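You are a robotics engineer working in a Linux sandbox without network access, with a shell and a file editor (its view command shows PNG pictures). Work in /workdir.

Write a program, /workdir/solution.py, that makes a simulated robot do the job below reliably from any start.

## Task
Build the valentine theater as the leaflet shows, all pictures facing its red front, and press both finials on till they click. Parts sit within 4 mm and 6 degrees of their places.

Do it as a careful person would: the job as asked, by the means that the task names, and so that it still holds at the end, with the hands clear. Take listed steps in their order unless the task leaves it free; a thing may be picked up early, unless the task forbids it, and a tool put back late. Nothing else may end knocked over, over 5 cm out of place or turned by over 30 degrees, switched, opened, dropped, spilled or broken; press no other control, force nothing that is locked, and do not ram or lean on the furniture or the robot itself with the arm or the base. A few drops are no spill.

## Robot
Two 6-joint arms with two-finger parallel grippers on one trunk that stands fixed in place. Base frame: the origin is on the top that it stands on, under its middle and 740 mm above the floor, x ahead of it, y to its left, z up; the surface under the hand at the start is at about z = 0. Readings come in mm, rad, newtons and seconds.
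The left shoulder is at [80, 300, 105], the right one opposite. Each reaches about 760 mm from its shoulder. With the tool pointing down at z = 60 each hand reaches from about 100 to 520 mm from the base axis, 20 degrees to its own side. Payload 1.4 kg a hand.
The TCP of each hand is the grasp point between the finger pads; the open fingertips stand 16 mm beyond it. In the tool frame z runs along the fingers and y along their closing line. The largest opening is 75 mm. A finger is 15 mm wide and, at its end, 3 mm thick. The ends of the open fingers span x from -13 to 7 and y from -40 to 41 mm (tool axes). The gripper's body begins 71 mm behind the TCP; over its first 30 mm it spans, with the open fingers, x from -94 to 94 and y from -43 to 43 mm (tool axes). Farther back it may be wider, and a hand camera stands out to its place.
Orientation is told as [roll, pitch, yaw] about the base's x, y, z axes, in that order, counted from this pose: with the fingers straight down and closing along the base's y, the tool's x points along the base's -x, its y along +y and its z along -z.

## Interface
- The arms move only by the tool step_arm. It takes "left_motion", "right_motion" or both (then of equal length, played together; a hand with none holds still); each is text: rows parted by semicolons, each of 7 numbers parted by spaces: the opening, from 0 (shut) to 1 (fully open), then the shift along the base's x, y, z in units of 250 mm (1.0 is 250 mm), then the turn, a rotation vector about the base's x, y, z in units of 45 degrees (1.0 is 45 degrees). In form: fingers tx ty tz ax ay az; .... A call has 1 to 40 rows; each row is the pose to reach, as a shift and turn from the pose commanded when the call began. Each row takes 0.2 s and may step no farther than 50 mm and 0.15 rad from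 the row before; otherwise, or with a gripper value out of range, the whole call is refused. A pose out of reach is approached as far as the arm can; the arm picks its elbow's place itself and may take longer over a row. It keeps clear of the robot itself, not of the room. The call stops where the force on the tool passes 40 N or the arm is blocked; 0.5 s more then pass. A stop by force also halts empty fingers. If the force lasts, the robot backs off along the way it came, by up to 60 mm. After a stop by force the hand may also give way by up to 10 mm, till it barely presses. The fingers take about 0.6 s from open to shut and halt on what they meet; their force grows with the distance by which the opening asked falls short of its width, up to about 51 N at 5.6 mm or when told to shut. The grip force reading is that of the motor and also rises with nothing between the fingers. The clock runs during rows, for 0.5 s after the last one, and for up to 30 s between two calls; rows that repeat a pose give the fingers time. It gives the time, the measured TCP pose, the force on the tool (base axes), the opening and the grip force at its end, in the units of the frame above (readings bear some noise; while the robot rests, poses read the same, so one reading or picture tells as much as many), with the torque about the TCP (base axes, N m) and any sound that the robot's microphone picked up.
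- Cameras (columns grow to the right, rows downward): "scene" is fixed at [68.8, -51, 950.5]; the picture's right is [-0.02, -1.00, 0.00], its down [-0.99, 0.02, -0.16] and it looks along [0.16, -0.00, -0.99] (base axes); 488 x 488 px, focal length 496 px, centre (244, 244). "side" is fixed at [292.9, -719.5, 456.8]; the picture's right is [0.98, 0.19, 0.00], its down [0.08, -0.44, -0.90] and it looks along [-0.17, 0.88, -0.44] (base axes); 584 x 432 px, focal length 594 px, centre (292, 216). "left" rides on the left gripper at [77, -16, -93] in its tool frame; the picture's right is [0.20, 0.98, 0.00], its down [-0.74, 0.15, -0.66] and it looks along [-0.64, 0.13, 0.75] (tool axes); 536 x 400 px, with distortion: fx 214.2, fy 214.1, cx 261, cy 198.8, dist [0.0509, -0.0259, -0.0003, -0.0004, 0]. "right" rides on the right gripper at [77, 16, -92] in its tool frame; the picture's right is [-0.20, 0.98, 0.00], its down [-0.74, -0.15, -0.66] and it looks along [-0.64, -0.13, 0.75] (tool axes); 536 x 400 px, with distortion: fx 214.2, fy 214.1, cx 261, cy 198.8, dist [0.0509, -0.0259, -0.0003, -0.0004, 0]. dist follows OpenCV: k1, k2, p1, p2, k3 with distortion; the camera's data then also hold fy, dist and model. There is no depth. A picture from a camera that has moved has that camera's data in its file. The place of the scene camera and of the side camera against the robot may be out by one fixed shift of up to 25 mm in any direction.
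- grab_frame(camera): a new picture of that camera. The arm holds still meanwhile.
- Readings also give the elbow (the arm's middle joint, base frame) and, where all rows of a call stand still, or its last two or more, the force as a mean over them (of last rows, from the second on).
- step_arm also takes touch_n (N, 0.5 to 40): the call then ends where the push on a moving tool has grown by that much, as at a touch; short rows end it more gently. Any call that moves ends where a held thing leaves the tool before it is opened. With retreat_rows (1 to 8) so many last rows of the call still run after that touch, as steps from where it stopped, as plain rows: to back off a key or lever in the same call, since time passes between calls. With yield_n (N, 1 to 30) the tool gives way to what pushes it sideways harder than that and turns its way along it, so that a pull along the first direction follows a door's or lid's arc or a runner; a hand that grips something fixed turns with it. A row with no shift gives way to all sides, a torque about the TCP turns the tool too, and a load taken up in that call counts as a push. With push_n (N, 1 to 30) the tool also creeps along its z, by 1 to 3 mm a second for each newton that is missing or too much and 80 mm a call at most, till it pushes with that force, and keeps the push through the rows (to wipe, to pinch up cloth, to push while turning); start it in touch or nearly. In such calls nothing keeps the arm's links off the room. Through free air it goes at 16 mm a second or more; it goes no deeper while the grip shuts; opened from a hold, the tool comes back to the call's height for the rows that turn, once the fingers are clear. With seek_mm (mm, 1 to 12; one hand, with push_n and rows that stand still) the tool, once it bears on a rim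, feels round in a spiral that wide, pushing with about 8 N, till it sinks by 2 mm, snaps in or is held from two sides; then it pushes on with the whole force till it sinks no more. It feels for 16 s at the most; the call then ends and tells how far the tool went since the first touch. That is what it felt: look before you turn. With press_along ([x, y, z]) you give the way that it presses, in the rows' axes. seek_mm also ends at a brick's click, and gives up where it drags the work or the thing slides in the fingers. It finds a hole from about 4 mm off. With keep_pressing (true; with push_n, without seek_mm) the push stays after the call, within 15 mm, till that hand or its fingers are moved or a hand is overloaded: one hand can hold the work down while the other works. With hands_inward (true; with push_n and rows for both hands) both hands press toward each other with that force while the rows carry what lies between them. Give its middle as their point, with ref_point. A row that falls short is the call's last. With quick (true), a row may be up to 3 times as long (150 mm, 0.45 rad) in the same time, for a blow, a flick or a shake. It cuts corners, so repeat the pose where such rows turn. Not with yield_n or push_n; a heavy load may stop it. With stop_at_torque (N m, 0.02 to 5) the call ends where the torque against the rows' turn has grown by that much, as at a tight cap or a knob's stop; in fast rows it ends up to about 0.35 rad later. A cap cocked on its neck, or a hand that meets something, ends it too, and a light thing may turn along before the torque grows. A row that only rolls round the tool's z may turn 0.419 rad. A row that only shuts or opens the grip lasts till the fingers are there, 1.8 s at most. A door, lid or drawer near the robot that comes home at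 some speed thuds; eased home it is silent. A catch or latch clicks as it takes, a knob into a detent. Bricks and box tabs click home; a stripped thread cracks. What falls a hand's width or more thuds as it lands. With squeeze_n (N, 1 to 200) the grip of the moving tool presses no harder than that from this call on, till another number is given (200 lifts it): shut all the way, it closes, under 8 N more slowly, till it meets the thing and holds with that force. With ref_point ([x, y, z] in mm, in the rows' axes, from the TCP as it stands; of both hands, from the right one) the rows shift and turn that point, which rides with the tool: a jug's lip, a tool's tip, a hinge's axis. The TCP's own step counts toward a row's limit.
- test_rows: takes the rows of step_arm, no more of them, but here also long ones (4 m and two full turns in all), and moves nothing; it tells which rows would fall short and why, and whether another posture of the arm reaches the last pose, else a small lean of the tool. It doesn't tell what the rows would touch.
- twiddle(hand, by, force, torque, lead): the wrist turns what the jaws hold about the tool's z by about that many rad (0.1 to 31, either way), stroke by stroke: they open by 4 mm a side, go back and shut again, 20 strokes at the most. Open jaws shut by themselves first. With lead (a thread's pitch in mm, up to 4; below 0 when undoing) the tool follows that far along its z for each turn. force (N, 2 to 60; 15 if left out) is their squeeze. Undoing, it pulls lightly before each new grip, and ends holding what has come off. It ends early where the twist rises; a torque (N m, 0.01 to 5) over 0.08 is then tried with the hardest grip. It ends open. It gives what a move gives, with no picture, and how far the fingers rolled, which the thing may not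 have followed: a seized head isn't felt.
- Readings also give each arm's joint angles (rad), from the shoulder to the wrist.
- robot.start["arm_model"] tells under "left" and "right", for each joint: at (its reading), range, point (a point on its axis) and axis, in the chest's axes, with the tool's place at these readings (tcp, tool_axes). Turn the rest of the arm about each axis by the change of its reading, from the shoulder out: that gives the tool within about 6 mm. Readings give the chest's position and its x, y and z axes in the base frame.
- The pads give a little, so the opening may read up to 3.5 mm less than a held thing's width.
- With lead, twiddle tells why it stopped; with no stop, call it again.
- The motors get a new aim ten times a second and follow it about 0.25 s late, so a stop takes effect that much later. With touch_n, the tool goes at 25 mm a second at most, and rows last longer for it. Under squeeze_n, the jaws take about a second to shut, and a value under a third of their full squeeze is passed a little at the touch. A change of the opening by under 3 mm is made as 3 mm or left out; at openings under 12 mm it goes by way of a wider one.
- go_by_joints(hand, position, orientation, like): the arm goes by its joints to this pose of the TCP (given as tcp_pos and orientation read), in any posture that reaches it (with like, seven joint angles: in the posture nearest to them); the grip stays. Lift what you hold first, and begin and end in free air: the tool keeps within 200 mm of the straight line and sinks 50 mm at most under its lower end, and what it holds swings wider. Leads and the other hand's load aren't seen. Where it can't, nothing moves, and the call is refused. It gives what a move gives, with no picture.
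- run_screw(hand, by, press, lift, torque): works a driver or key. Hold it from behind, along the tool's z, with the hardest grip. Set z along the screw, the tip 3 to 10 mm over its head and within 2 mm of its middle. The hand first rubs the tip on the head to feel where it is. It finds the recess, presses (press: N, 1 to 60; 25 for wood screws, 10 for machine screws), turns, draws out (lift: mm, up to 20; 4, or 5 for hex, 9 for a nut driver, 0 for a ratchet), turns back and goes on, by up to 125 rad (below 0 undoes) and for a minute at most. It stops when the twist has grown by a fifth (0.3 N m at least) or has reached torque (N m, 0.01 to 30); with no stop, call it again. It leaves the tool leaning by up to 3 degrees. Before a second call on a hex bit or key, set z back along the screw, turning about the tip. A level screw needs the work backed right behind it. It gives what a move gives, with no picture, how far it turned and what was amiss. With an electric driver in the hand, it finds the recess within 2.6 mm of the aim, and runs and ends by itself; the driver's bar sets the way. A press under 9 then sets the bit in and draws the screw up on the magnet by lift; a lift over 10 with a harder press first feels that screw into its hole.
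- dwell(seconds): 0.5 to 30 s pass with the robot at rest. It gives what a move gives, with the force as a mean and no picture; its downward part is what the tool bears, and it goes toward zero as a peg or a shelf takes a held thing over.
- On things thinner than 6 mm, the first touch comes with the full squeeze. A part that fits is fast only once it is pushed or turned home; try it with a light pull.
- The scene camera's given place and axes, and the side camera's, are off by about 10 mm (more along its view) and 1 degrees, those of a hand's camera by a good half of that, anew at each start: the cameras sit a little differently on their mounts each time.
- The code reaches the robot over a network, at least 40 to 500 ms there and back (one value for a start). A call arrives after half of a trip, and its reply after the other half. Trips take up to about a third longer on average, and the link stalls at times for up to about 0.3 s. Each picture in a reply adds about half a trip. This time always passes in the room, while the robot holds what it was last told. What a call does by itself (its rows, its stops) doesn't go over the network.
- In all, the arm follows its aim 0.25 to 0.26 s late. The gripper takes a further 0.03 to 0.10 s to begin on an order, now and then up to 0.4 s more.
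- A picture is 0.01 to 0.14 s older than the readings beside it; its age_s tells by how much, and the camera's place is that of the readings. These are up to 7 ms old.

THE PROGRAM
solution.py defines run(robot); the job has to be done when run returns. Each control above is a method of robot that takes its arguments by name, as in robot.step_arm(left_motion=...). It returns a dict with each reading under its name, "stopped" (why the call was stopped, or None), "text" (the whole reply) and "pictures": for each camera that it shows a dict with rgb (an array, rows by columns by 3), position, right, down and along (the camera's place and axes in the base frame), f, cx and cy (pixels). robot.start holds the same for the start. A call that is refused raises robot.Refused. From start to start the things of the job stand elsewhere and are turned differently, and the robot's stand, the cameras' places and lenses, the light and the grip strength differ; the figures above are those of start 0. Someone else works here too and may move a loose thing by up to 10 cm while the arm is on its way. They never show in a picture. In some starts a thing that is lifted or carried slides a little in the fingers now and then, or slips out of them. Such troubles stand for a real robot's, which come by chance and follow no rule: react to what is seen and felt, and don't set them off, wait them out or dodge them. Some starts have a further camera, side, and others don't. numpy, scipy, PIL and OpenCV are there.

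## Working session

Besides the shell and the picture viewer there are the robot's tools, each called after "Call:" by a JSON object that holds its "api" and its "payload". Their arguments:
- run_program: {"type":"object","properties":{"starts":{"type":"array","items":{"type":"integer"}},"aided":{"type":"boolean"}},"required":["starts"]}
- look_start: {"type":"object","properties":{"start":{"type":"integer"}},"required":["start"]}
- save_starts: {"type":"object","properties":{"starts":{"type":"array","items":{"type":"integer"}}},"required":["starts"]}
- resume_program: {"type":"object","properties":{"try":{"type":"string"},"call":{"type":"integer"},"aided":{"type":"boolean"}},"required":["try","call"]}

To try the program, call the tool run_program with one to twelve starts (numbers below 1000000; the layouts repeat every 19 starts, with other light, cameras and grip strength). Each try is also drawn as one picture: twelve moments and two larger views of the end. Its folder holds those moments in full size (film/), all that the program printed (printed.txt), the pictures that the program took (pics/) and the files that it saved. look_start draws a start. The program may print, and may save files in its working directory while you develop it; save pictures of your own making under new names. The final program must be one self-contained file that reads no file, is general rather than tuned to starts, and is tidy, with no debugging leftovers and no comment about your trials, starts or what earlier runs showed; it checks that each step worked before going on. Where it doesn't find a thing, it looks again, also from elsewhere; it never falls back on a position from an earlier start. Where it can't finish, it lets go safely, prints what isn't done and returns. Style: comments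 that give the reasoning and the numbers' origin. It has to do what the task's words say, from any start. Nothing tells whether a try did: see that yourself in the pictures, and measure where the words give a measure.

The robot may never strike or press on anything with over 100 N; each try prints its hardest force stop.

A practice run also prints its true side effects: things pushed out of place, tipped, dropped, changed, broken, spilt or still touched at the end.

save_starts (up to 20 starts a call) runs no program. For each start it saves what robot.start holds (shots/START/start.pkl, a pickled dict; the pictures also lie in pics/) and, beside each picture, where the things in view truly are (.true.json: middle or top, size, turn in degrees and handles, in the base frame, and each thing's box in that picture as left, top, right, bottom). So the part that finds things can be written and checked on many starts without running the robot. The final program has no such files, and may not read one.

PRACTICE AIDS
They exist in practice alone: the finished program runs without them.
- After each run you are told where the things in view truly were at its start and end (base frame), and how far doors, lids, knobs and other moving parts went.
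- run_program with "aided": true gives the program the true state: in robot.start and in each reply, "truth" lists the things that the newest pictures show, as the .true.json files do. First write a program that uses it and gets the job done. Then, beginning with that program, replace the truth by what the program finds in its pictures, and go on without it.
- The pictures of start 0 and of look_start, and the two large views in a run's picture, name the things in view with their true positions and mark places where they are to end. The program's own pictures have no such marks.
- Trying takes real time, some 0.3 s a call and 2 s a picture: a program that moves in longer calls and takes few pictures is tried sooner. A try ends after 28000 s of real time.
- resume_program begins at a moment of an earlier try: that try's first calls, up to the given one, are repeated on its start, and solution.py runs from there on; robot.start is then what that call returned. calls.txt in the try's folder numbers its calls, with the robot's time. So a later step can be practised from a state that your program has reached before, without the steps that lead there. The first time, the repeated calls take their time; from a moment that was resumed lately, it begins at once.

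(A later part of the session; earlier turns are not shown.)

```bash
cd /workdir; cat src/g_hands.py src/i_eyes.py
```

```text
# ---------------------------------------------------------------- moving and looking

class Trouble(Exception):
    """A step didn't work."""


class Dropped(Trouble):
    """A part has left the fingers."""


ROW = np.r_[[250.0] * 3, [45 * DEG] * 3]  # the units of step_arm's rows
OPEN = 75.0


def tool_reading(reply, hand):
    """The tool's pose as the motors have it, in the robot's base frame."""
    return pose(Rotation.from_euler('xyz', reply[hand + '_orientation']).as_matrix() @ DOWN, reply[hand + '_tcp_pos'])


class Hands:
    """Moves the hands to true poses in the board's frame, and keeps the belief up to date."""

    def __init__(self, robot, belief):
        self.robot, self.belief = robot, belief
        self.reading, self.reply = {}, None
        self.note(robot.start)
        self.aim = dict(self.reading)  # what the next call's rows count from, in the terms of the readings
        self.grip = dict(left=OPEN, right=OPEN)
        self.lenses = {hand: View(hand + ' camera', robot.start['pictures'][hand]) for hand in SIDE}

    def note(self, reply):
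        self.reply = reply
        for hand in SIDE:
            self.reading[hand] = tool_reading(reply, hand)
            self.belief.read_arm(hand, solve(FIRST_JOINT[hand], self.reading[hand]), reply[hand + '_gripper_width'])

    def play(self, hand, aims, **options):
        """Commands these poses, one a row."""
        for k in range(0, len(aims), 40):
            rows = [(self.grip[hand] / OPEN, *gap(T, self.aim[hand]) / ROW) for T in aims[k:k + 40]]
            text = '; '.join(' '.join(f'{v:.5f}' for v in row) for row in rows)
            try:
                self.note(self.robot.step_arm(**{hand + '_motion': text}, **options))
            except self.robot.Refused as refusal:
                raise Trouble(f'a move of the {hand} hand was refused: {refusal}') from refusal
            self.aim[hand] = aims[k:k + 40][-1]
            empty = self.belief.opening[hand] < 0.8 or 'left the tool' in str(self.reply['stopped'])
            if empty and hand in self.belief.holder.values():
                self.aim[hand] = self.reading[hand]
                raise Dropped(f'a part slipped out of the {hand} hand')
            if self.reply['stopped'] or any('out of reach' in key for key in self.reply):
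                self.aim[hand] = self.reading[hand]
                raise Trouble(f'the {hand} hand was stopped: {self.reply["stopped"] or "out of reach"}')

    def glide(self, hand, aims):
        """Plays aims in free air.  The arm comes to rest a little off its aim, about half of it by chance;
        counting the next rows from nearer to where it is makes up for the other half."""
        self.play(hand, aims)
        if not self.touches(hand):
            self.aim[hand] = nudge(self.aim[hand], 0.6 * gap(self.reading[hand], self.aim[hand]))

    def as_read(self, hand, T, give=0.0):
        """What the readings say when the tool truly is at T.  With give (a push in N times the joints' give):
        where they would have to be aimed for the tool to press straight down there."""
        q = self.belief.angles_for(hand, nudge(T, -self.belief.value[hand + ' slack']))
        return Links(FIRST_JOINT[hand], q - give * Links(FIRST_JOINT[hand], q).jacobian()[2] / 1000).tool()

    def line(self, hand, tools, step=6.0):
        """Aims along straight lines from the present aim through these true poses, about step mm a row."""
        aims = [self.aim[hand]]
        for T in tools:
            start = aims[-1]
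            twist = gap(self.as_read(hand, T), start)
            count = 1 + int(max(norm(twist[:3]), 300 * norm(twist[3:])) / step)
            aims += [nudge(start, twist * (k + 1) / count) for k in range(count)]
        return aims[1:]

    def slide(self, hand, *tools, step=6.0):
        """Goes straight through free air."""
        self.glide(hand, self.line(hand, tools, step))

    def settle(self, hand, T, mm=0.4, degrees=0.3, tries=4):
        """Works the tool to T against the joints' friction."""
        for _ in range(tries):
            off = gap(T, self.belief.tool(hand))
            if norm(off[:3]) < mm and norm(off[3:]) < degrees * DEG:
                break
            self.slide(hand, T)

    def space(self, hand, **more):
        """The room for this hand as it is now, with what it holds."""
        belief = self.belief
        held = [apply(belief.value[part], SHAPES[part].cloud) for part in belief.holder if belief.holder[part] == hand]
        return Space(belief, hand, max(belief.opening[hand], self.grip[hand]), held[0] if held else None, **more)

    def way(self, hand, T, margin=16.0):
        return self.space(hand).route(self.belief.angles[hand], self.belief.angles_for(hand, T), margin)

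    def travel(self, hand, T, margin=16.0):
        """Goes round whatever is in the way."""
        margins = sorted({margin, 16.0, 8.0}, reverse=True)
        way = next(filter(None, (self.way(hand, T, least) for least in margins)), None)
        if way is None:
            raise Trouble(f'no free way for the {hand} hand')
        aims = []
        for a, b in zip(way, way[1:]):
            # Each stretch starts and ends slowly, so that the arm, which trails its aim, cuts no corner.
            # At its fastest a row goes 42 mm or 0.13 rad (0.185 between the axes), within step_arm's limits.
            L = Links(FIRST_JOINT[hand], np.linspace(a, b, 21))
            length = max(np.linalg.norm(np.diff(L.tcp, axis=0), axis=1).max() / 42,
                         np.linalg.norm(np.diff(L.R, axis=0), axis=(1, 2)).max() / 0.185)
            count = int(20 * length * math.pi / 2) + 2
            shares = (1 - np.cos(math.pi * np.arange(1, count + 1) / count)) / 2
            aims += [Links(FIRST_JOINT[hand], a + (b - a) * share).tool() for share in shares]
        self.glide(hand, aims)

    def lift(self, hand):
        """The upward force on the tool (N)."""
        return self.reply[hand + '_ft_force'][2]

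    def touches(self, hand):
        """In free air the force reads 0 with a noise of 0.85 N along each axis."""
        return norm(self.reply[hand + '_ft_force']) > 4.5

    def raised(self, hand, T, mm):
        """The tool pose T made higher by up to mm, as far as the arm reaches."""
        poses = (shift(0, 0, z) @ T for z in np.arange(mm, 0, -3))
        return next((U for U in poses if leeway(self.belief.angles_for(hand, U)) > 0.04), T)

    def fingers(self, hand, opening, **options):
        self.grip[hand] = opening
        self.play(hand, [self.aim[hand]] * 3, **options)
        return self.belief.opening[hand]

    def view(self, camera):
        picture = self.robot.grab_frame(camera=camera)['pictures'][camera]
        return View(camera + ' camera', picture)

class Eyes:
    """Chooses where to look from, and looks."""

    def __init__(self, hands):
        self.hands, self.belief = hands, hands.belief

    def look(self, *cameras):
        return [self.hands.view(camera) for camera in cameras]

    def follow(self, views, *moves):
        """Learns from views in which things may have moved.  A move is their names, its likely size (about the
        pads, for a held part) and, if the first of them may be somewhere else altogether, its pose there.
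        One fit keeps all near where it was, and one for each move reaches that wide.  Edges mislead where they
        are few, so a wide fit has to be clearly better.  Gives the fit of each thing."""
        belief, trials = self.belief, []
        for names, doubt in {names[0]: (names, doubt) for names, doubt, *_ in reversed(moves)}.values():
            belief.loosen(names, 0.05 ** 2 * doubt)
        for names, doubt, *elsewhere in moves:
            wide = copy.deepcopy(belief)
            wide.value.update(zip(names, elsewhere))
            wide.loosen(names, doubt)
            trials.append((names, wide))
        near = best = belief.see(views, moves[0][0])
        # The lead is in well-met edge points, of which a finial has only some 40; a wrong fit has a merit of 0.25.
        lead = 2.2 if moves[0][0][0].startswith('finial') else 6
        for names, wide in trials:
            fits = wide.see(views, names)
            gain = (sum((fits[name][0] - 0.29) * fits[name][1] for name in names)
                    - max(0, sum((near[name][0] - 0.25) * near[name][1] for name in names)))
            if gain > lead:
                say('WIDE', names[0], round(gain), np.round(near[names[0]], 2), np.round(fits[names[0]], 2), tw(gap(wide.pose(names[0]), belief.pose(names[0]))))
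                lead, best, belief.value, belief.cov = gain, fits, wide.value, wide.cov
        self.fits = best  #dev
        return best

    def vantages(self, hand, target, distances, margin, count, more=(), lowest=0):
        """Tool poses from which the hand's camera has the target before it, clear of the fingers, each at the
        first of these distances at which there is room."""
        belief, rng, found = self.belief, self.belief.rng, []
        space, eye = self.hands.space(hand, more=more), belief.value[hand + ' camera'][:3, 3]
        x, y = (target - belief.value[hand + ' base'][:3, 3])[:2]
        for _ in range(600):
            R = rz(math.atan2(y, x) / DEG + rng.normal(0, 40)) @ ry(rng.uniform(-80, 15)) @ rx(rng.normal(0, 15)) @ DOWN
            sight = R @ (rng.uniform(-0.8, -0.15), rng.normal(0, 0.3), 1)
            for distance in distances:
                T = pose(R, target - sight / norm(sight) * distance - R @ eye)
                free, clear = space.rating([T])
                if free > 0.12 and clear > margin and apply(T, eye)[2] > lowest:
                    found.append(T)
                    break
            if len(found) == count:
                break
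        return found

    def watch(self, hand, target, moves, rows, more=(), lowest=0):
        """Takes the hand to where its camera adds most to what the other hand's tells about rows(belief), if
        things have made these moves.  It keeps clear of the boxes in more, and its camera above lowest.  Where
        there is no such place, it stays."""
        def looked(trial, camera):
            """The covariance that a look would leave.  Faint edges count little: the light may wipe them out."""
            E, J = trial.edges(self.hands.lenses[camera], [name for names, _ in moves for name in names])
            weight = 0.6 * E.weight * np.minimum(E.contrast / 0.6, 1) ** 2
            return np.linalg.solve(np.eye(len(trial.cov)) + trial.cov @ (J.T * weight) @ J, trial.cov)

        def doubt(T):
            trial = copy.deepcopy(moved)
            trial.read_arm(hand, trial.angles_for(hand, T), trial.opening[hand])
            return np.trace(rows(trial) @ looked(trial, hand) @ rows(trial).T)

        moved = copy.deepcopy(self.belief)
        for move in moves:
            moved.loosen(*move)
        moved.cov = looked(moved, OTHER[hand])
        places = self.vantages(hand, np.array(target, float), range(120, 330, 25), 22, 40, more, lowest)
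        place = next((T for T in sorted(places, key=doubt)[:6] if self.hands.way(hand, T)), None)
        say('watch', len(places), None if place is None else (round(doubt(place), 2), apply(place, self.belief.value[hand + ' camera'][:3, 3])))
        if place is not None:
            self.hands.travel(hand, place)

    def rise(self, hand):
        """From the start, where the fingers may hang between the walls, straight up; the arm gets no higher
        than 170 mm unless it also tilts the tool."""
        hands, start = self.hands, self.hands.reading[hand]
        aims = [pose(ry(-np.interp(z, (150, 170, 300), (0, 10, 45))) @ start[:3, :3], (*start[:2, 3], z))
                for z in np.linspace(start[2, 3], 300, 16)[1:]]
        hands.play(hand, aims)

    def calibrate(self, hand):
        """Learns the camera's mount from the fingers' outlines, and the arm's errors from views of the kit."""
        belief, fingers, good = self.belief, [f'{hand} finger {side}' for side in (-1, 1)], 0
        for _ in range(9):
            # Until a first view has fitted, the arm's place is unsure by some 20 mm, so it keeps far off.
            target = np.array((0, SIDE[hand] * (0, -70, 90, -20)[good], 30.0))
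            places = self.vantages(hand, target, (210, 260, 310) if good else (280, 320, 360), 30 if good else 60, 12)
            steep = [T for T in places if T[2, 2] < -0.85] or places
            places = places if good > 1 else steep  # with the fingers before the light board
            places.sort(key=lambda T: -norm(belief.angles_for(hand, T) - belief.angles[hand]) * (good > 0))
            place = next((T for T in places if self.hands.way(hand, T)), None)
            if place is None:
                continue
            self.hands.grip[hand] = (OPEN, 25, 50, OPEN)[good]
            self.hands.travel(hand, place, margin=25 if good else 50)
            view, before = self.hands.view(hand), (belief.value, belief.cov.copy())
            met = belief.see([view], names=fingers)[view.name][0], belief.see([view])[view.name][0]
            if min(met) > 0.42:
                good += 1
            else:
                belief.value, belief.cov = before
            if good == 4:
                return
        if good < 2:
            raise Trouble(f"the {hand} hand's camera doesn't make out the kit")
```

```bash
cd /workdir; sed -n 255,330p src/k_job.py; cat src/f_space.py
```

```text
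        ball = part.startswith('finial')
        R = T[:3, :3] if ball else rot(np.cross(T[:3, :3] @ grasp.T[:3, 1], (0, 1, 0))) @ T[:3, :3]
        belief.holder[part] = hand
        belief.set(part, pose(R, (x, 0, z)) @ inv(shift(*grasp.spot)), spread(0, 0))
        belief.loosen([part], spread((0.9, 0.3, 0.9), (0.6, 0.8, 0.6)) + ball * spread(0, 1)
                      + grasp.rough * spread((2, 0.5, 0.5), (2, 2, 12)))
        self.taken = belief.value[part]

    def slips(self, part):
        """The ways in which the held part may have moved: a little any way, or well down in the fingers."""
        down, doubt = self.belief.tool(self.belief.holder[part])[2, :3], SLID / 4
        doubt[:3, :3] += 4 ** 2 * np.outer(down, down)
        depths = range(0, 40 if part.startswith('wall') else 16, 8)
        sunk = [([part], doubt, self.belief.sunk(part, self.taken, mm)) for mm in depths]
        return [([part], SLID)] + (swung(self.belief, part) or sunk)

    def draw_out(self, part, hand):
        """Lifts the held part straight up till it is clear of all, and looks how it sits in the fingers."""
        belief, space = self.belief, self.hands.space(hand)
        cloud = apply(belief.pose(part), SHAPES[part].cloud)
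        up = next((up for up in range(2, 150, 4) if space.blocks.distance(cloud + (0, 0, up)).min() > 10), 26)
        self.hands.slide(hand, self.hands.raised(hand, shift(0, 0, min(up, 26)) @ belief.tool(hand), max(up - 14, 12)))
        before = belief.value[part]  #dev
        self.eyes.follow(self.eyes.look(hand), *self.slips(part))
        say('lifted', up, np.round(self.eyes.fits[part], 2), tw(gap(belief.value[part], before)), belief.opening[hand])

    def bring(self, part, hand, grasp, place):
        """Carries the part over its place and has the other hand look on.  Gives the number of the pose taken."""
        belief, hands = self.belief, self.hands
        held = copy.copy(grasp)
        held.T = inv(belief.value[part])
        grade, k = Planner(belief, part, place).best_seat(hand, held)
        say('bring', round(grade, 2), k)
        if grade == 0:
            raise Trouble(f'as the {part} is held, its place is out of reach')
        hands.travel(hand, hands.raised(hand, shift(0, 0, place.rise) @ place.poses()[k] @ held.T, 14), margin=26)

        def rows(trial):
            """How the state shifts the part's corners against what it is to meet."""
            own, foot = trial.rows(part), trial.pose(part)[:3, 3]
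            levers = np.c_[[1, 1, 0.5, 25, 25, 50 * (not part.startswith('finial'))]]
            return np.concatenate([(own - carry(foot - trial.pose(anchor)[:3, 3]) @ trial.rows(anchor)) * levers
                                   for anchor in place.anchors])

        tool = shift(0, 0, grasp.short) @ place.poses()[k] @ held.T
        stations = tool, place.way_out(tool)[-1], shift(0, 0, place.rise / 2 - grasp.short) @ tool
        below = [(T, ranges) for T in stations for ranges in hand_boxes(hand, grasp.opening)]
        mouth = place.poses()[k][:3, 3] + (0, 0, place.depth + 5)
        self.eyes.watch(OTHER[hand], mouth, [([part], SLID), (place.anchors, PUSHED)], rows, below)
        self.check(part)  # while it is still above the pegs, which the middle card clears by only 0.5 mm
        return k

    def feel(self, part, hand, seat, goals, limit, give=0.0):
        """Takes the part through these poses, told against its seat, till it pushes with limit newtons (3, once
        it is down) or stays behind by as much, at 2 N a millimetre.  It gives way sideways by a share of what
        it is pushed aside.  Tells how high it then is, and whether it met anything."""
        belief, hands = self.belief, self.hands
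        log = []  #dev
        for goal in goals:
            aside = gap(belief.pose(part), goal) * (1, 1, 0, 1, 1, 1)
            hands.play(hand, hands.line(hand, [nudge(goal, give * aside) @ inv(belief.value[part])], 4))
            height = belief.pose(part)[2, 3] - seat[2, 3]
            behind = belief.pose(part)[2, 3] - goal[2, 3]
            met = hands.lift(hand) > (limit if height > 2.2 else 3) or behind > 0.8 * limit
            log.append((round(float(height), 1), round(float(belief.pose(part)[2, 3] - goal[2, 3]), 1), round(hands.lift(hand), 1)))  #dev
            if met:
                break
        say('feel', met, log[-9:], 'max', max(f[2] for f in log), tw(gap(belief.pose(part), seat)))
        self.jolt()
        return height, met

    def jolt(self):
        """The stage stands loose, so a touch may have shifted all that is built, and each part within its play."""
        self.belief.loosen(self.built, spread((0.3, 0.3, 0), (0, 0, 0.15)))
        for part in self.built[1:]:
            self.belief.loosen([part], spread((0.1, 0.1, 0), (0.05, 0.03, 0.03)))

# ---------------------------------------------------------------- keeping clear

REACH = np.array([400, 400, 350, 220, 170, 100])  # about how many mm of the hand a radian of each joint moves


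def hand_balls(hand, opening):
    """Balls (x, y, z, radius) that cover a hand, in its tool frame."""
    finger = np.c_[FINGER_CLOUD + (0, opening / 2, 0), np.zeros(len(FINGER_CLOUD))]
    return np.r_[finger, finger * (1, -1, 1, 1), PALM_BALLS, [(80, -16 * SIDE[hand], -110, 27)]]


def hand_boxes(hand, opening):
    """Boxes that cover a hand, in its tool frame."""
    cuts = (15.5, 5, -5, -14, -23, -32, -42, -52, -62)
    back, outer = (np.interp(-np.array(cuts[1:]), -FINGER[:, 0], FINGER[:, k]) for k in (1, 4))
    y = -16 * SIDE[hand]
    fingers = [((x, 7), (-w, w), (z1, z0)) for x, w, z0, z1 in zip(back, outer + opening / 2, cuts, cuts[1:])]
    return fingers + [((-95, 8), (-48, 48), (-92, -59)), ((-95, -10), (-33, 33), (-205, -92)),
                      ((-10, 60), (-25, 25), (-136, -104)), ((56, 104), (y - 24, y + 24), (-134, -86))]


class Blocks:
    """A set of boxes, each given as (pose, ranges)."""

    def __init__(self, boxes):
        ranges = np.array([ranges for _, ranges in boxes], float)
        self.axes = np.concatenate([T[:3, :3] for T, _ in boxes], 1).astype(np.float32)
        self.middles = (np.array([T[:3, 3] @ T[:3, :3] for T, _ in boxes]) + ranges.mean(2)).ravel().astype(np.float32)
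        self.halves = (np.diff(ranges).ravel() / 2).astype(np.float32)

    def distance(self, points):
        """From each point to the nearest box."""
        local = points.reshape(-1, 3).astype(np.float32) @ self.axes - self.middles
        out = np.maximum(np.abs(local) - self.halves, 0) ** 2
        return np.sqrt((out[:, 0::3] + out[:, 1::3] + out[:, 2::3]).min(1)).reshape(points.shape[:-1])


class Space:
    """The room that one arm has, with this opening and with the load (points in the tool frame) in its hand.
    Things named in without are left out, and so is the other arm if it is named there."""

    def __init__(self, belief, hand, opening, load=None, without=(), more=()):
        self.belief, self.hand, self.base = belief, hand, belief.value[hand + ' base']
        self.balls = hand_balls(hand, opening)
        if load is not None:
            self.balls = np.r_[self.balls, np.c_[load, np.zeros(len(load))]]
        other = OTHER[hand]
        boxes = [(belief.pose(name), ranges) for name in belief.things() for ranges in SHAPES[name].boxes
                 if name not in without and belief.holder.get(name) != hand]
        boxes += [(self.base @ inv(FIRST_JOINT[hand]), TRUNK), (belief.value[other + ' base'], ARM_FOOT), *more]
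        if other not in without:
            links = belief.links(other)
            boxes += [(belief.tool(other), ranges) for ranges in hand_boxes(other, belief.opening[other])]
            boxes += [(pose(getattr(links, link), start), LINK_BOXES[link])
                      for link, start in (('upper', links.shoulder), ('fore', links.elbow), ('last', links.wrist))]
        self.blocks = Blocks(boxes)
        self.own = Blocks([(np.eye(4), LINK_BOXES['upper'])]), Blocks([(self.base, ARM_FOOT)])

    def clearance(self, Q):
        """The least distance to anything, for each row of true joint angles."""
        L = Links(self.base, np.atleast_2d(Q))
        hand = L.tcp[:, None] + self.balls[:, :3] @ L.R.transpose(0, 2, 1)
        arm = np.stack([L.knuckle, L.knuckle - 55 * L.last[..., 0], (L.shoulder + L.elbow) / 2]
                       + [L.elbow + (L.wrist - L.elbow) * share for share in (0, 0.25, 0.5, 0.75, 1)], 1)
        near = np.minimum.reduce([self.blocks.distance(hand), self.own[1].distance(hand),
                                  self.own[0].distance((hand - L.shoulder[:, None]) @ L.upper)])
        # The first joint's axis counts too: with the wrist over it, the robot's own solver swings the arm round.
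        ahead = ((L.knuckle - self.base[:3, 3]) * L.swing[..., 0]).sum(1)
        return np.minimum.reduce([(near - self.balls[:, 3]).min(1), self.blocks.distance(arm).min(1) - 48, ahead - 45])

    def rating(self, tools):
        """How well the arm can take these tool poses: the least leeway of its joints, and the least clearance."""
        Q = np.array([solve(self.base, T) for T in tools])
        free = min(leeway(q - self.belief.value[self.hand + ' joints']) for q in Q)
        return free, float(self.clearance(Q).min()) if free > 0 else 0.0

    def route(self, start, goal, margin):
        """Joint angles (as read) to go through from start to goal, or None.  Two trees grow toward each other.
        Near either end, where the hand is among things, it is enough not to come closer than it is there."""
        offset = self.belief.error(self.hand, goal) / 2 + self.belief.error(self.hand, start) / 2
        ends, rng = np.array([start, goal]), self.belief.rng
        least = 0.75 * self.clearance(ends + offset)

        def free(a, b):
            """How far from a to b the way is clear, as a share."""
            shares = np.linspace(0, 1, 2 + int(norm((b - a) * REACH) / 9))[1:]
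            for k in range(0, len(shares), 12):
                Q = a + (b - a) * shares[k:k + 12, None]
                needed = np.minimum(margin, (least + 0.1 * np.linalg.norm((Q[:, None] - ends) * REACH, axis=2)).min(1))
                bad = np.flatnonzero(self.clearance(Q + offset) < needed)
                if len(bad):
                    return max(0, k + bad[0] - 1) / len(shares)
            return 1.0

        def grow(tree, toward):
            nearest = min(tree, key=lambda way: norm((way[-1] - toward) * REACH))
            share = free(nearest[-1], toward)
            if share > 0:
                tree.append(nearest + [nearest[-1] + (toward - nearest[-1]) * share])
            return share

        trees = [[start]], [[goal]]
        way = [start, goal] if free(start, goal) == 1 else None
        for k in range(0 if way else 600):
            first, second = trees[k % 2], trees[1 - k % 2]
            near = first[rng.integers(len(first))][-1]
            if k % 3 == 0:  # upward is where there most often is room
                twist = np.r_[rng.normal((0, 0, 90), 40), rng.normal(0, 0.15, 3)]
                toward = solve(self.base, nudge(Links(self.base, near).tool(), twist))
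            else:
                toward = near + (second[0][0] - near) * rng.uniform(0, 0.6)
                toward += rng.normal(size=6) * rng.uniform(0.05, 0.5)
            toward = np.clip(toward, LIMITS[:, 0] + 0.04, LIMITS[:, 1] - 0.04)
            if grow(first, toward) > 0 and grow(second, first[-1][-1]) == 1:
                way = trees[0][-1] + trees[1][-1][-2::-1]
                break
        if way is None:
            return None
        short = [way.pop(0)]
        while way:
            k = next(k for k in range(len(way) - 1, -1, -1) if k == 0 or free(short[-1], way[k]) == 1)
            short, way = short + [way[k]], way[k + 1:]
        return short
```

```bash
cd /workdir; cat dev/lib.py dev/tr.py dev/calls.py dev/harness.py dev/full.py dev/cap.py dev/blind.py dev/show.py dev/build.py
```

```text
import sys,pickle,time,json,glob,copy,os
sys.path.insert(0,'/workdir/dev')
for _f in sorted(glob.glob('/workdir/src/[a-z]_*.py')): exec(compile(open(_f).read(),_f,'exec'))
from mont import mont
np.set_printoptions(precision=2, suppress=True, linewidth=170)
def overlay(belief, view, names=None, s=2, crop=None):
    view.T = belief.pose(view.name)
    E = Edges(view, belief.bodies(view.name), names or belief.things(), spacing=5.0)
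    im = cv2.resize(np.clip(view.image[:, :, ::-1] * 128, 0, 255).astype(np.uint8), None, fx=s, fy=s, interpolation=cv2.INTER_CUBIC)
    if len(E.uv):
        E.match(3); d, m = E.pick(np.zeros(len(E.uv)), 1.5)
        for i, p in enumerate((view.pixels(E.uv) + 0.5) * s - 0.5):
            good = m[i] > 0.15 and abs(d[i]) < 1
            cv2.circle(im, tuple(int(v * 16) for v in p), 14, (0, 255, 0) if good else (0, 0, 255), -1, cv2.LINE_AA, 4)
    if crop is not None:
        c = (view.pixels(view.project(np.array(crop[0], float))[0]) * s).astype(int); r = int(crop[1] * s)
        im = cv2.getRectSubPix(im, (2 * r, 2 * r), (float(c[0]), float(c[1])))
    return im[::-1, ::-1].copy() if view.name.split()[0] in SIDE else im
def truth_board(k):
    t = {x['name']: x for x in json.load(open(glob.glob(f'/workdir/shots/{k}/pics/*scene.true.json')[0]))['things']}['theater board']
    return pose(rz(t['yaw'] + 90), t['centre'][:2] + [0])
class Dummy:
    def __init__(s, start): s.start = start
def load(run):
    d = glob.glob(f'/workdir/runs/{run}*')[0]
    D = pickle.load(open(d + '/log.pkl', 'rb')); D['dir'] = d
    return D
def picture(D, n):
    """view for call number n (1-based)"""
    name, kw, r = D['log'][n - 1]; c = kw['camera']; p = dict(r['pictures'][c]); p['rgb'] = cv2.imdecode(p['rgb'], 1)
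    return View(c + ' camera', p)
def state(D, s, after=True):
    b = Belief(); b.__dict__.update(copy.deepcopy(s['before'])); b.cov = b.cov.astype(float)
    if after: b.value = dict(s['after'])
    views = []
    for c in s['cams']:
        n = max(i + 1 for i in range(s['n']) if D['log'][i][0] == 'grab_frame' and D['log'][i][1]['camera'] + ' camera' == c)
        views.append(picture(D, n))
    for v in views: v.T = b.pose(v.name)
    return b, views
def job_at(D, n):
    import zlib, base64
    g = dict(globals()); exec(open('/workdir/dev/harness.py').read().split('FIRST = 0')[1], g)
    g.update(zlib=zlib, base64=base64, CHECKPOINT=base64.b64encode(D['marks'][n][1]))
    return g['restore'](Dummy({}))
def culprit(b, hand, opening, tools, without=()):
    """which ball meets which thing"""
    sp=Space(b,hand,opening,without=without); worst=(1e9,)
    for i,U in enumerate(tools):
        q=solve(sp.base,U); L=Links(sp.base,q[None]); pts=apply(U,sp.balls[:,:3]); r=sp.balls[:,3]
        arm = np.stack([L.knuckle, L.knuckle - 55 * L.last[..., 0], (L.shoulder + L.elbow) / 2]+ [L.elbow + (L.wrist - L.elbow) * share for share in (0, 0.25, 0.5, 0.75, 1)], 1)[0]
        pts=np.r_[pts,arm]; r=np.r_[r,[48]*8]
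        for name in b.things():
            if name in without: continue
            d=Blocks([(b.pose(name),x) for x in SHAPES[name].boxes]).distance(pts)-r; k=d.argmin()
            if d[k]<worst[0]: worst=(round(float(d[k]),1),i,name,sp.balls[k] if k<len(sp.balls) else 'arm%d'%(k-len(sp.balls)))
    return worst
# truth of stage and walls against the belief, at each fit
exec(open('/workdir/dev/lib.py').read())
run=sys.argv[1]; a,b=map(int,sys.argv[2].split('-'))
D=load(run)
def things(tr): return tr['things'] if isinstance(tr,dict) else tr
t={x['name']:x for x in things(D['start']['truth'])}
B=inv(pose(rz(t['theater board']['yaw']+90),t['theater board']['centre'][:2]+[0])); y0=t['theater board']['yaw']
seen=set()
for i,s in enumerate(D['states']):
    if not a<=s['n']<=b or s['n'] in seen: continue
    seen.add(s['n'])
    nxt=next((x for x in D['states'][i:] if x['n']>s['n']),None)
    val=(nxt['before']['value'] if nxt else s['after'])
    tr=things(D['log'][s['n']-1][2].get('truth') or [])
    out=[]
    for x in tr:
        if any(k in x['name'] for k in sys.argv[3:] or ('stage','wall')):
            out.append('%s %s %.1f %s'%(x['name'][-12:],apply(B,x['centre']).round(1),(x['yaw']-y0+45)%90-45, x.get('tilt','')))
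    bel=' '.join('%s %s'%(n,apply(val[n],(0,0,70 if 'wall' in n else 16)).round(1)) for n in ('stage','wall_a','wall_b'))
    print(s['n'],' | '.join(out),'|| ',bel)
exec(open('/workdir/dev/lib.py').read())
D=load(sys.argv[1]); f=D.get('first',0)
ns=[]
for a in sys.argv[2:]: ns+=range(int(a.split('-')[0]),int(a.split('-')[-1])+1)
for n in ns:
    name,kw,r=D['log'][n-f-1]
    if name=='grab_frame': print(n,'look',kw['camera']); continue
    h='left' if 'left_motion' in kw else 'right'
    print(n,h,kw[h+'_motion'].count(';')+1,'t',round(r['time'],1),np.array(r[h+'_tcp_pos']),np.round(np.array(r[h+'_orientation'])/DEG),'w',r[h+'_gripper_width'],r[h+'_grasp_force'],'F',r[h+'_ft_force'],r[h+'_torque'],[(k,r[k]) for k in r if k not in D['start'] and k!='text' and 'mean' not in k and 'allow' not in k], r['stopped'] or '')
import pickle, time, zlib, base64, traceback
np.set_printoptions(precision=2, suppress=True, linewidth=200)
class Rec:
    """Logs every call; pictures are kept as PNG files by the runner, so only their data go into the log."""
    def __init__(s, robot):
        s._r = robot; s.start = robot.start; s.Refused = robot.Refused; s.log = []; s.n = 0; s.states = []; s.truth = {}; s.marks = {}
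        s.keep(robot.start)
    def keep(s, r):
        if r.get('truth'): s.truth = r['truth']
    def __getattr__(s, name):
        def call(**kw):
            if s.n > CAP: raise RuntimeError('call cap')
            r = getattr(s._r, name)(**kw); s.n += 1; s.keep(r)
            q = dict(r)
            if q.get('pictures'):
                q['pictures'] = {c: dict(p, rgb=cv2.imencode('.jpg', p['rgb'], [cv2.IMWRITE_JPEG_QUALITY, 97, cv2.IMWRITE_JPEG_SAMPLING_FACTOR, cv2.IMWRITE_JPEG_SAMPLING_FACTOR_444])[1]) for c, p in q['pictures'].items()}
            s.log.append((name, kw, q))
            for k in r:
                if 'out of reach' in k or 'sound' in k or 'heard' in k or (k == 'stopped' and r[k]): say('STOP' if k != 'heard' else 'heard', k, r[k])
            return r
        return call
REC = None
CAP = 1500
def dump(b): return dict(value=dict(b.value), cov=b.cov.astype(np.float32), span=dict(b.span), holder=dict(b.holder), angles=dict(b.angles), opening=dict(b.opening), play=dict(b.play))
_see = Belief.see
def see(self, views, unsure=(), names=None):
    before = dump(self); f = _see(self, views, unsure, names)
    if REC is not None and 'left base' in self.value:
        REC.states.append(dict(n=REC.n, cams=[v.name for v in views], unsure=unsure, names=names, before=before, after=dict(self.value), fit=f))
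    return f
Belief.see = see
LINES = []
def say(*a):
    line = ' '.join(map(str, (f'[{REC.n + FIRST}]', *a))); LINES.append(line)
    if str(a[0]).split()[0] in ('END', 'TROUBLE', 'STOP', 'DONE'): print(line[:260])
def desc(g):
    z=g.T[:3,2]; return 'hd%d t%d at%s'%(round(math.atan2(-g.T[0,1],g.T[1,1])/DEG),round(math.acos(-z[2])/DEG),tuple(g.spot))
def tw(t): return np.r_[t[:3], t[3:] / DEG]
def logged(robot, main):
    global REC
    REC = Rec(robot)
    try: main(REC)
    except Exception: print(traceback.format_exc(limit=-3))
    finally:
        st = dict(robot.start); open('said.txt', 'w').write('\n'.join(LINES) + '\n')
        pickle.dump(dict(start=st, log=REC.log, states=REC.states, marks=REC.marks, first=FIRST), open('log.pkl', 'wb'))

FIRST = 0
CHECKPOINT = None
def plain(job):
    H = job.hands
    return dict(belief={k: v for k, v in job.belief.__dict__.items()},
                hands={k: v for k, v in H.__dict__.items() if k not in ('robot', 'belief', 'lenses', 'reply')},
                lenses={h: dict(v.__dict__, image=v.image.shape, blank=None) for h, v in H.lenses.items()},
                job={k: v for k, v in job.__dict__.items() if k not in ('belief', 'hands', 'eyes')})
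def mark(job, label=''):
    REC.marks[REC.n + FIRST] = (label, zlib.compress(pickle.dumps(plain(job)))); say('mark', label)
def restore(robot):
    d = pickle.loads(zlib.decompress(base64.b64decode(CHECKPOINT)))
    job = Job.__new__(Job); job.belief = Belief(); job.belief.__dict__.update(d['belief'])
    H = job.hands = Hands.__new__(Hands); H.__dict__.update(d['hands']); H.robot = robot; H.belief = job.belief; H.reply = robot.start; H.lenses = {}
    for h, v in d['lenses'].items():
        H.lenses[h] = View.__new__(View); H.lenses[h].__dict__.update(v, image=np.zeros(v['image'], np.float32), blank=np.zeros(v['image'][:2], bool), gain=v.get('gain', 1))
    job.eyes = Eyes(H); job.__dict__.update(d['job'])
    return job
main = run
_Job = Job
def main_(robot):
    global Job
    if CHECKPOINT:
        J = restore(robot); _Job.prepare = lambda self: None
        Job = lambda robot: J
    main(robot)
def run(robot):
    logged(robot, main_)
CAP = 80
_rp = red_plates; CALLS=[0]
def red_plates(view,*a):
    CALLS[0]+=1
    r = [] if CALLS[0] <= 2 else _rp(view,*a)
    print('look', view.name, len(r))
    return r
STEPS = STEPS[:1]
exec(open('/workdir/dev/lib.py').read())
# show.py run scale cols n1 n2 ... : overlays of the states whose call number is n
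D=load(sys.argv[1]); ims=[]
for n in map(int,sys.argv[4:]):
    s=[s for s in D['states'] if s['n']+D.get('first',0)==n][int(os.environ.get('K',0))]
    b,vs=state(D,s)
    for v in vs:
        if v.name[0] not in os.environ.get('CAM','lr'): continue
        im=overlay(b,v,s=float(sys.argv[2])); cv2.putText(im,'%d %s %.2f'%(n,v.name,s['fit'][v.name][0]),(3,16),0,0.6,(0,255,255),2); ims.append(im)
mont(ims,int(sys.argv[3]))
import sys,glob,pickle,base64
def source(extra=()):
    return ''.join(open(f).read() for f in sorted(glob.glob('/workdir/src/[a-z]_*.py')))+''.join('\n\n'+open(f).read() for f in extra)
if __name__=='__main__':
    # build.py [files] [@run:call]  (the checkpoint at that call is embedded for resume_program)
    s=source([a for a in sys.argv[1:] if a[0]!='@'])
    for a in sys.argv[1:]:
        if a[0]=='@':
            run,n=a[1:].split(':'); D=pickle.load(open(glob.glob(f'/workdir/runs/{run}*')[0]+'/log.pkl','rb'))
            s+=f"\nFIRST = {n}\nCHECKPOINT = {base64.b64encode(D['marks'][int(n)][1])!r}\n"
    open('/workdir/solution.py','w').write(s)
```

```bash
cd /workdir; export OMP_NUM_THREADS=1; python3 dev/tr.py 030_start132 30-80 wall stage| cut -c1-330; python3 dev/calls.py 030_start132 56-80 | cut -c1-220
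```

```text
35 ed side wall [ 70. 149.  76.] 0.0 1 | ed side wall [ 72. 230.  76.] 0.0 0 | heater stage [-2.  0. 16.] 0.0 0 ||  stage [ 0.1  0.1 16. ] wall_a [21.8 -0.5 23.6] wall_b [ 72.2 230.   76. ]
40 ed side wall [140.  49.  86.] 18.0 10 | ed side wall [ 72. 230.  76.] 0.0 0 | heater stage [-2.  0. 16.] 0.0 0 ||  stage [ 0.1  0.2 16. ] wall_a [40.3  0.4 39.1] wall_b [ 72.1 230.   76. ]
46 ed side wall [135.  47.  85.] 15.0 10 | ed side wall [ 72. 230.  76.] 0.0 0 | heater stage [-2.  0. 16.] 0.0 0 ||  stage [ 0.2  0.4 16. ] wall_a [53.8  0.7 52.2] wall_b [ 72.1 230.   76. ]
51 ed side wall [130.  39.  89.] 13.0 11 | ed side wall [ 72. 230.  76.] 0.0 0 | heater stage [-2.  0. 16.] 0.0 0 ||  stage [ 0.2  0.4 16. ] wall_a [55.7  4.8 38. ] wall_b [ 72.1 229.9  76.1]
56 ed side wall [135.  55.  82.] 12.0 3 | ed side wall [ 72. 230.  76.] 0.0 0 | heater stage [-2.  0. 16.] 0.0 0 ||  stage [ 0.2  0.5 16. ] wall_a [128.2  54.   76. ] wall_b [ 72.  229.9  76.1]
69 ed side wall [69. 42. 33.] 2.0 90 | ed side wall [ 72. 230.  76.] 0.0 0 | heater stage [-2.  0. 16.] 0.0 0 ||  stage [ 0.4  0.4 16. ] wall_a [127.9  55.   76.1] wall_b [ 72.  229.9  76.1]
72 ed side wall [69. 42. 33.] 2.0 90 | ed side wall [ 72. 230.  76.] 0.0 0 ||  stage [ 0.2  0.3 16. ] wall_a [128.   55.1  76. ] wall_b [ 72.  229.9  76.1]
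74 ed side wall [69. 42. 33.] 2.0 90 | ed side wall [ 72. 230.  76.] 0.0 0 | heater stage [-2.  0. 16.] 0.0 0 ||  stage [ 0.1  0.3 16. ] wall_a [128.   55.1  76. ] wall_b [ 72.  229.9  76.1]
76 ed side wall [69. 42. 33.] 2.0 90 | ed side wall [ 72. 230.  76.] 0.0 0 | heater stage [-2.  0. 16.] 0.0 0 ||  stage [ 0.1  0.3 16. ] wall_a [127.8  55.1  76. ] wall_b [ 72.  229.9  76.1]
56 look right
57 right 1 t 171.4 [431.5  37.7 140.9] [  1. -57.  88.] w 5.8 59.4 F [-1.8, -0.9, -2.4] [-0.03, -0.06, 0.01] [] 
58 right 1 t 172.4 [431.4  38.1 140. ] [  1. -57.  88.] w 5.8 59.1 F [0.3, -0.5, -0.9] [-0.01, 0.02, 0.01] [] 
59 right 1 t 173.3 [430.7  38.5 138.6] [  1. -57.  88.] w 5.8 58.3 F [0.2, 0.1, -0.9] [-0.02, 0.05, -0.02] [] 
60 right 1 t 174.3 [430.9  38.7 136.9] [  1. -57.  88.] w 5.8 59.7 F [-0.9, -0.3, 0.4] [-0.02, 0.0, 0.02] [] 
61 right 1 t 175.3 [431.   39.  136.5] [  1. -57.  88.] w 5.8 58.9 F [-0.7, -0.9, 1.4] [-0.1, 0.03, -0.03] [] 
62 right 1 t 176.2 [431.5  39.4 135.9] [  1. -57.  88.] w 5.8 58.8 F [0.1, -0.1, 2.2] [-0.2, -0.01, -0.01] [] 
63 right 1 t 177.2 [431.8  40.5 135.4] [  1. -58.  89.] w 5.8 58.8 F [1.1, -0.4, 2.1] [-0.11, 0.03, -0.05] [] 
64 right 1 t 178.1 [432.6  41.  134.8] [  1. -58.  89.] w 5.8 59.1 F [0.5, -0.3, 3.7] [-0.11, 0.08, 0.01] [] 
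65 right 1 t 179.2 [431.5  39.9 136.6] [  1. -58.  89.] w 5.8 58.7 F [0.3, 0.1, -1.1] [0.09, 0.05, 0.06] [] 
66 right 3 t 180.7 [432.5  38.9 137.9] [  1. -58.  88.] w 33.8 0.0 F [-1.0, 0.4, -0.3] [0.0, 0.01, 0.02] [] 
67 right 6 t 182.7 [434.2  40.5 164.2] [ -0. -58.  89.] w 33.8 0.1 F [-0.7, -0.3, -0.4] [-0.02, -0.01, 0.0] [] 
68 look left
69 look right
70 left 24 t 190.2 [296.6 478.4 290.5] [  1. -43.  36.] w 75.0 0.1 F [0.8, 0.3, -0.8] [-0.01, 0.01, -0.01] [] 
71 right 29 t 196.7 [ 282.4 -475.1  283.4] [ -1. -39. -39.] w 33.8 0.0 F [0.2, 1.4, 0.6] [0.01, 0.0, 0.0] [] 
72 look scene
73 left 31 t 206.0 [423.3  44.7 125.1] [  0. -32. -89.] w 34.4 0.0 F [-0.4, 0.3, 0.3] [0.0, 0.04, -0.01] [] 
74 look left
75 left 3 t 208.4 [423.4  44.4 111.4] [  0. -31. -89.] w 34.4 0.0 F [0.5, -0.1, -0.2] [0.0, 0.01, -0.02] [] 
76 look left
77 left 3 t 210.7 [422.9  44.2  96.9] [  0. -31. -89.] w 34.4 0.2 F [1.8, -1.0, 0.0] [-0.01, 0.0, -0.02] [] 
78 left 3 t 212.3 [423.3  43.8  96.9] [  0. -31. -89.] w 0.0 40.9 F [0.0, -0.3, 0.9] [0.03, 0.02, 0.03] [] 
79 left 3 t 214.0 [423.4  44.   97. ] [  0. -31. -89.] w 34.0 0.0 F [-0.1, -0.2, -0.4] [0.01, -0.02, -0.02] [] 
80 left 4 t 215.6 [424.3  43.5 118.8] [  1. -31. -89.] w 34.0 0.0 F [-0.8, -0.4, -0.5] [0.0, -0.01, -0.03] [] 
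```

```bash
cd /workdir; export OMP_NUM_THREADS=1; python3 dev/calls.py 030_start132 23-56 | cut -c1-220; grep -n "wall" src/b_model.py; CAM=lr python3 dev/show.py 030_start132 1.0 3 28 35 40 56
```

```text
23 right 40 t 95.3 [437.7  95.  212.2] [ 23. -50. -31.] w 34.0 0.2 F [1.0, 2.0, 1.4] [-0.03, 0.0, 0.0] [] 
24 right 7 t 97.4 [372.7 131.3 134.3] [ -3. -50.   0.] w 34.0 0.1 F [-1.4, -3.0, -0.8] [-0.04, 0.0, -0.04] [] 
25 look right
26 right 1 t 99.3 [371.6 132.7 133.4] [ -3. -50.   1.] w 34.0 0.1 F [1.3, 1.3, -1.3] [-0.01, 0.05, -0.03] [] 
27 right 3 t 100.7 [371.4 132.6 120.5] [ -3. -50.   1.] w 34.0 0.1 F [0.5, 1.9, 0.3] [-0.02, 0.02, -0.02] [] 
28 look right
29 right 3 t 102.9 [371.2 132.2 107.4] [ -3. -50.   1.] w 34.0 0.0 F [-0.3, 1.1, 1.0] [-0.04, 0.05, 0.0] [] 
30 right 1 t 103.8 [372.  132.8 110. ] [ -3. -50.   2.] w 34.0 0.1 F [-0.5, -1.7, 0.0] [0.05, -0.03, 0.02] [] 
31 right 1 t 104.8 [372.3 133.  109.8] [ -3. -50.   1.] w 34.0 0.1 F [-0.2, -2.3, 0.0] [-0.02, -0.02, 0.02] [] 
32 right 1 t 105.7 [371.9 132.6 108.6] [ -3. -50.   1.] w 34.0 0.1 F [-0.5, 0.1, 0.6] [0.01, 0.02, 0.0] [] 
33 right 3 t 107.3 [371.6 132.4 107.6] [ -4. -50.   2.] w 12.4 58.9 F [0.1, 0.8, 0.0] [-0.01, 0.07, -0.07] [] 
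34 right 7 t 109.5 [371.  133.2 145.2] [ -3. -50.   1.] w 5.8 59.4 F [1.2, 1.6, -1.0] [0.0, 0.03, 0.04] [] 
35 look right
36 right 32 t 120.3 [433.   43.  143.3] [  1. -50.  90.] w 5.8 59.0 F [1.2, -3.1, 11.8] [-0.1, 0.07, 0.02] [] 
37 left 40 t 130.8 [288.6   0.4 228.9] [  2. -42. -46.] w 75.0 0.1 F [0.2, 0.3, 0.6] [-0.01, -0.04, -0.01] [] 
38 left 5 t 132.6 [269.9  11.3 172.4] [  2. -32. -47.] w 75.0 0.1 F [0.9, -0.9, 0.3] [-0.04, 0.0, 0.01] [] 
39 look left
40 look right
41 right 3 t 139.9 [432.4  45.1 145.3] [  1. -51.  91.] w 5.8 58.8 F [-1.4, -1.5, -0.5] [0.07, -0.03, 0.0] [] 
42 right 3 t 141.3 [432.5  45.2 144.8] [  1. -50.  91.] w 5.8 59.3 F [-2.0, -0.7, 3.7] [0.07, 0.03, 0.06] [] 
43 right 3 t 142.6 [432.2  43.9 143.4] [  2. -49.  91.] w 5.8 58.8 F [-0.8, -1.7, 8.6] [0.15, -0.03, -0.03] [] 
44 right 4 t 144.2 [429.9  40.4 146.7] [  3. -48.  90.] w 5.8 59.1 F [2.2, 0.7, 1.1] [0.1, 0.03, 0.02] [] 
45 look left
46 look right
47 right 3 t 150.5 [429.5  39.5 146. ] [  4. -46.  89.] w 5.8 59.7 F [-0.8, -0.2, 0.9] [0.18, -0.02, -0.01] [] 
48 right 2 t 151.6 [429.4  39.9 145.6] [  4. -46.  88.] w 5.8 58.8 F [2.5, -0.2, 6.8] [0.05, 0.0, 0.0] [] 
49 right 3 t 153.0 [426.5  35.5 150.5] [  5. -44.  87.] w 5.8 59.0 F [-2.2, -0.8, -1.4] [0.02, -0.02, 0.03] [] 
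50 look left
51 look right
52 right 11 t 162.7 [429.5  35.5 144. ] [  2. -55.  87.] w 5.8 59.0 F [1.5, 0.3, -0.7] [0.02, 0.0, 0.03] [] 
53 right 1 t 163.7 [430.5  36.4 143.1] [  1. -56.  88.] w 5.8 58.4 F [0.5, 1.5, -1.6] [-0.02, 0.0, -0.04] [] 
54 right 1 t 164.6 [430.5  36.6 142.3] [  1. -57.  88.] w 5.8 59.1 F [1.0, 0.3, -0.4] [-0.03, 0.02, -0.02] [] 
55 look left
56 look right
7:               red=(172, 77, 78), hole=(85, 58, 54), wall=(248, 229, 196), hearts=(227, 199, 186),
100:def wall_shape():
102:    ribs = [box(cuts[2 * k:2 * k + 2], (-6.44, -0.8), (15, 122.3), 'wall',
103:                xn='groove' if k > 0 else 'wall', xp='groove' if k < 5 else 'wall') for k in range(6)]
104:    return Shape(ribs + [box((-61.9, 61.9), (-0.8, 6.72), (0, 122.3), 'wall', yp='hearts', yn='groove'),
105:                         box((-61.9, 61.9), (-6.44, -0.8), (0, 15), 'wall', zp='groove'),
158:SHAPES = dict(board=board_shape(), stage=stage_shape(), wall_a=wall_shape(), wall_b=wall_shape(), roof=roof_shape(),
161:# The table, the room's wall behind the leaflet, and the cloth to the left of the board.
```

View /workdir/tmp/a.png

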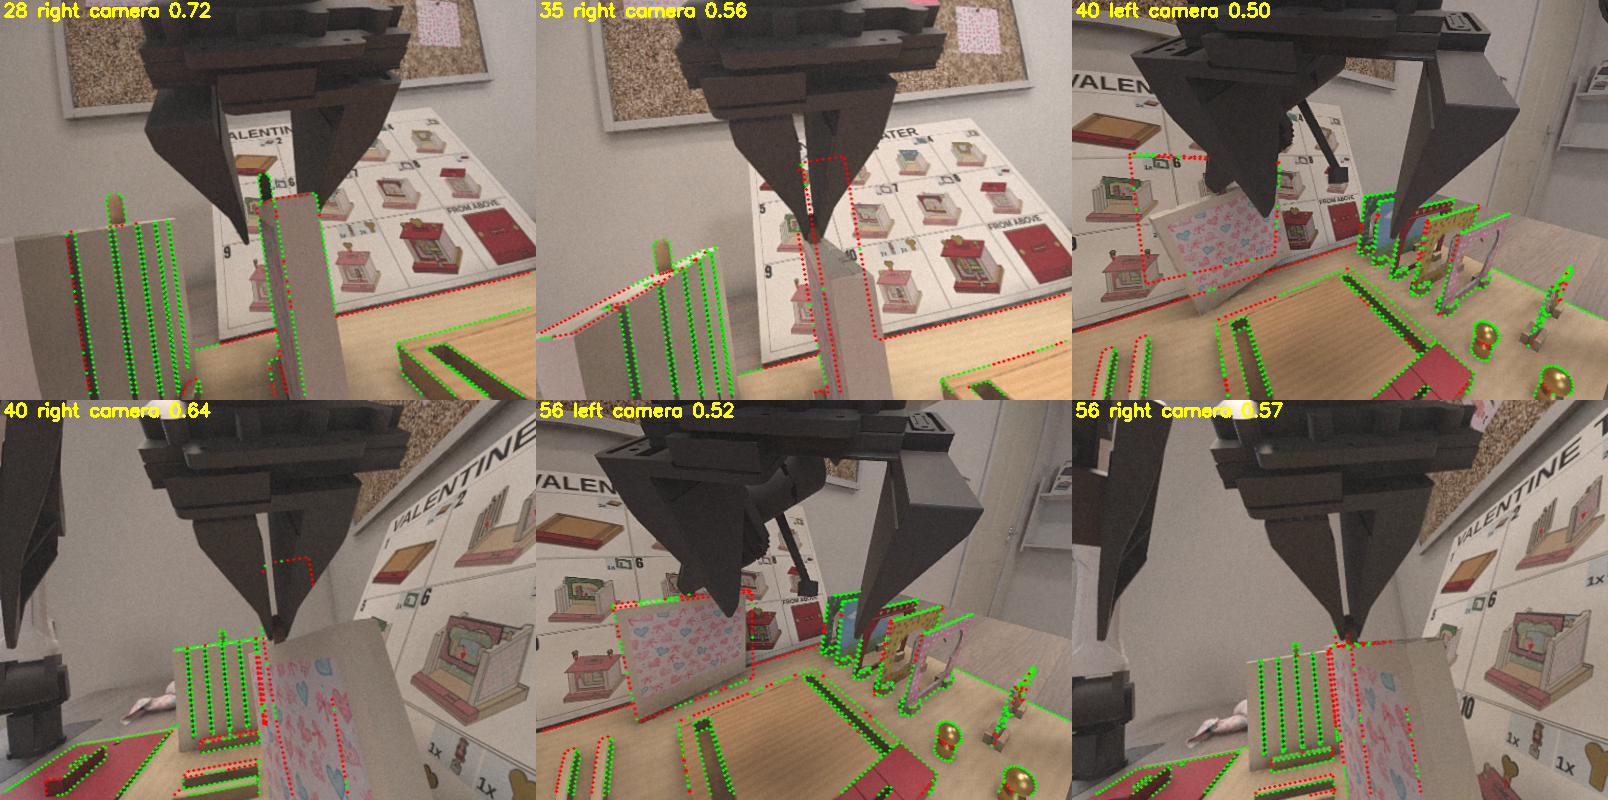

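```bash
cd /workdir; ls runs/026_start132 | head; sed -n 55,80p runs/026_start132/calls.txt | cut -c1-260; echo; sed -n 52,70p runs/026_start127/calls.txt | cut -c1-260
```

```text
calls.txt
film
film.png
pics
printed.txt
solution.py
55 160.3 s step_arm
56 165.2 s step_arm
57 165.5 s grab_frame
58 175.1 s step_arm
59 175.4 s grab_frame
60 177.2 s step_arm
61 178.6 s step_arm
62 179.5 s step_arm
63 179.8 s grab_frame
64 182.3 s step_arm
65 183.8 s step_arm
66 185.6 s step_arm
67 185.8 s grab_frame
68 194.6 s step_arm
69 202.7 s step_arm
70 202.9 s grab_frame
71 203.3 s grab_frame
72 213.0 s step_arm
73 214.7 s step_arm
74 215.9 s step_arm
75 216.1 s grab_frame
76 216.5 s grab_frame
77 228.2 s step_arm
78 228.5 s grab_frame
79 228.8 s grab_frame
80 237.7 s step_arm

52 135.7 s step_arm
53 136.5 s step_arm
54 138.0 s step_arm
55 139.8 s step_arm
56 139.9 s grab_frame
57 140.2 s grab_frame
58 150.5 s step_arm
59 155.9 s step_arm
60 156.1 s grab_frame
61 165.4 s step_arm
62 165.5 s grab_frame
63 167.6 s step_arm
64 168.4 s step_arm
65 169.3 s step_arm
66 170.1 s step_arm
67 171.3 s step_arm
68 172.2 s step_arm
69 173.0 s step_arm
70 173.8 s step_arm
```

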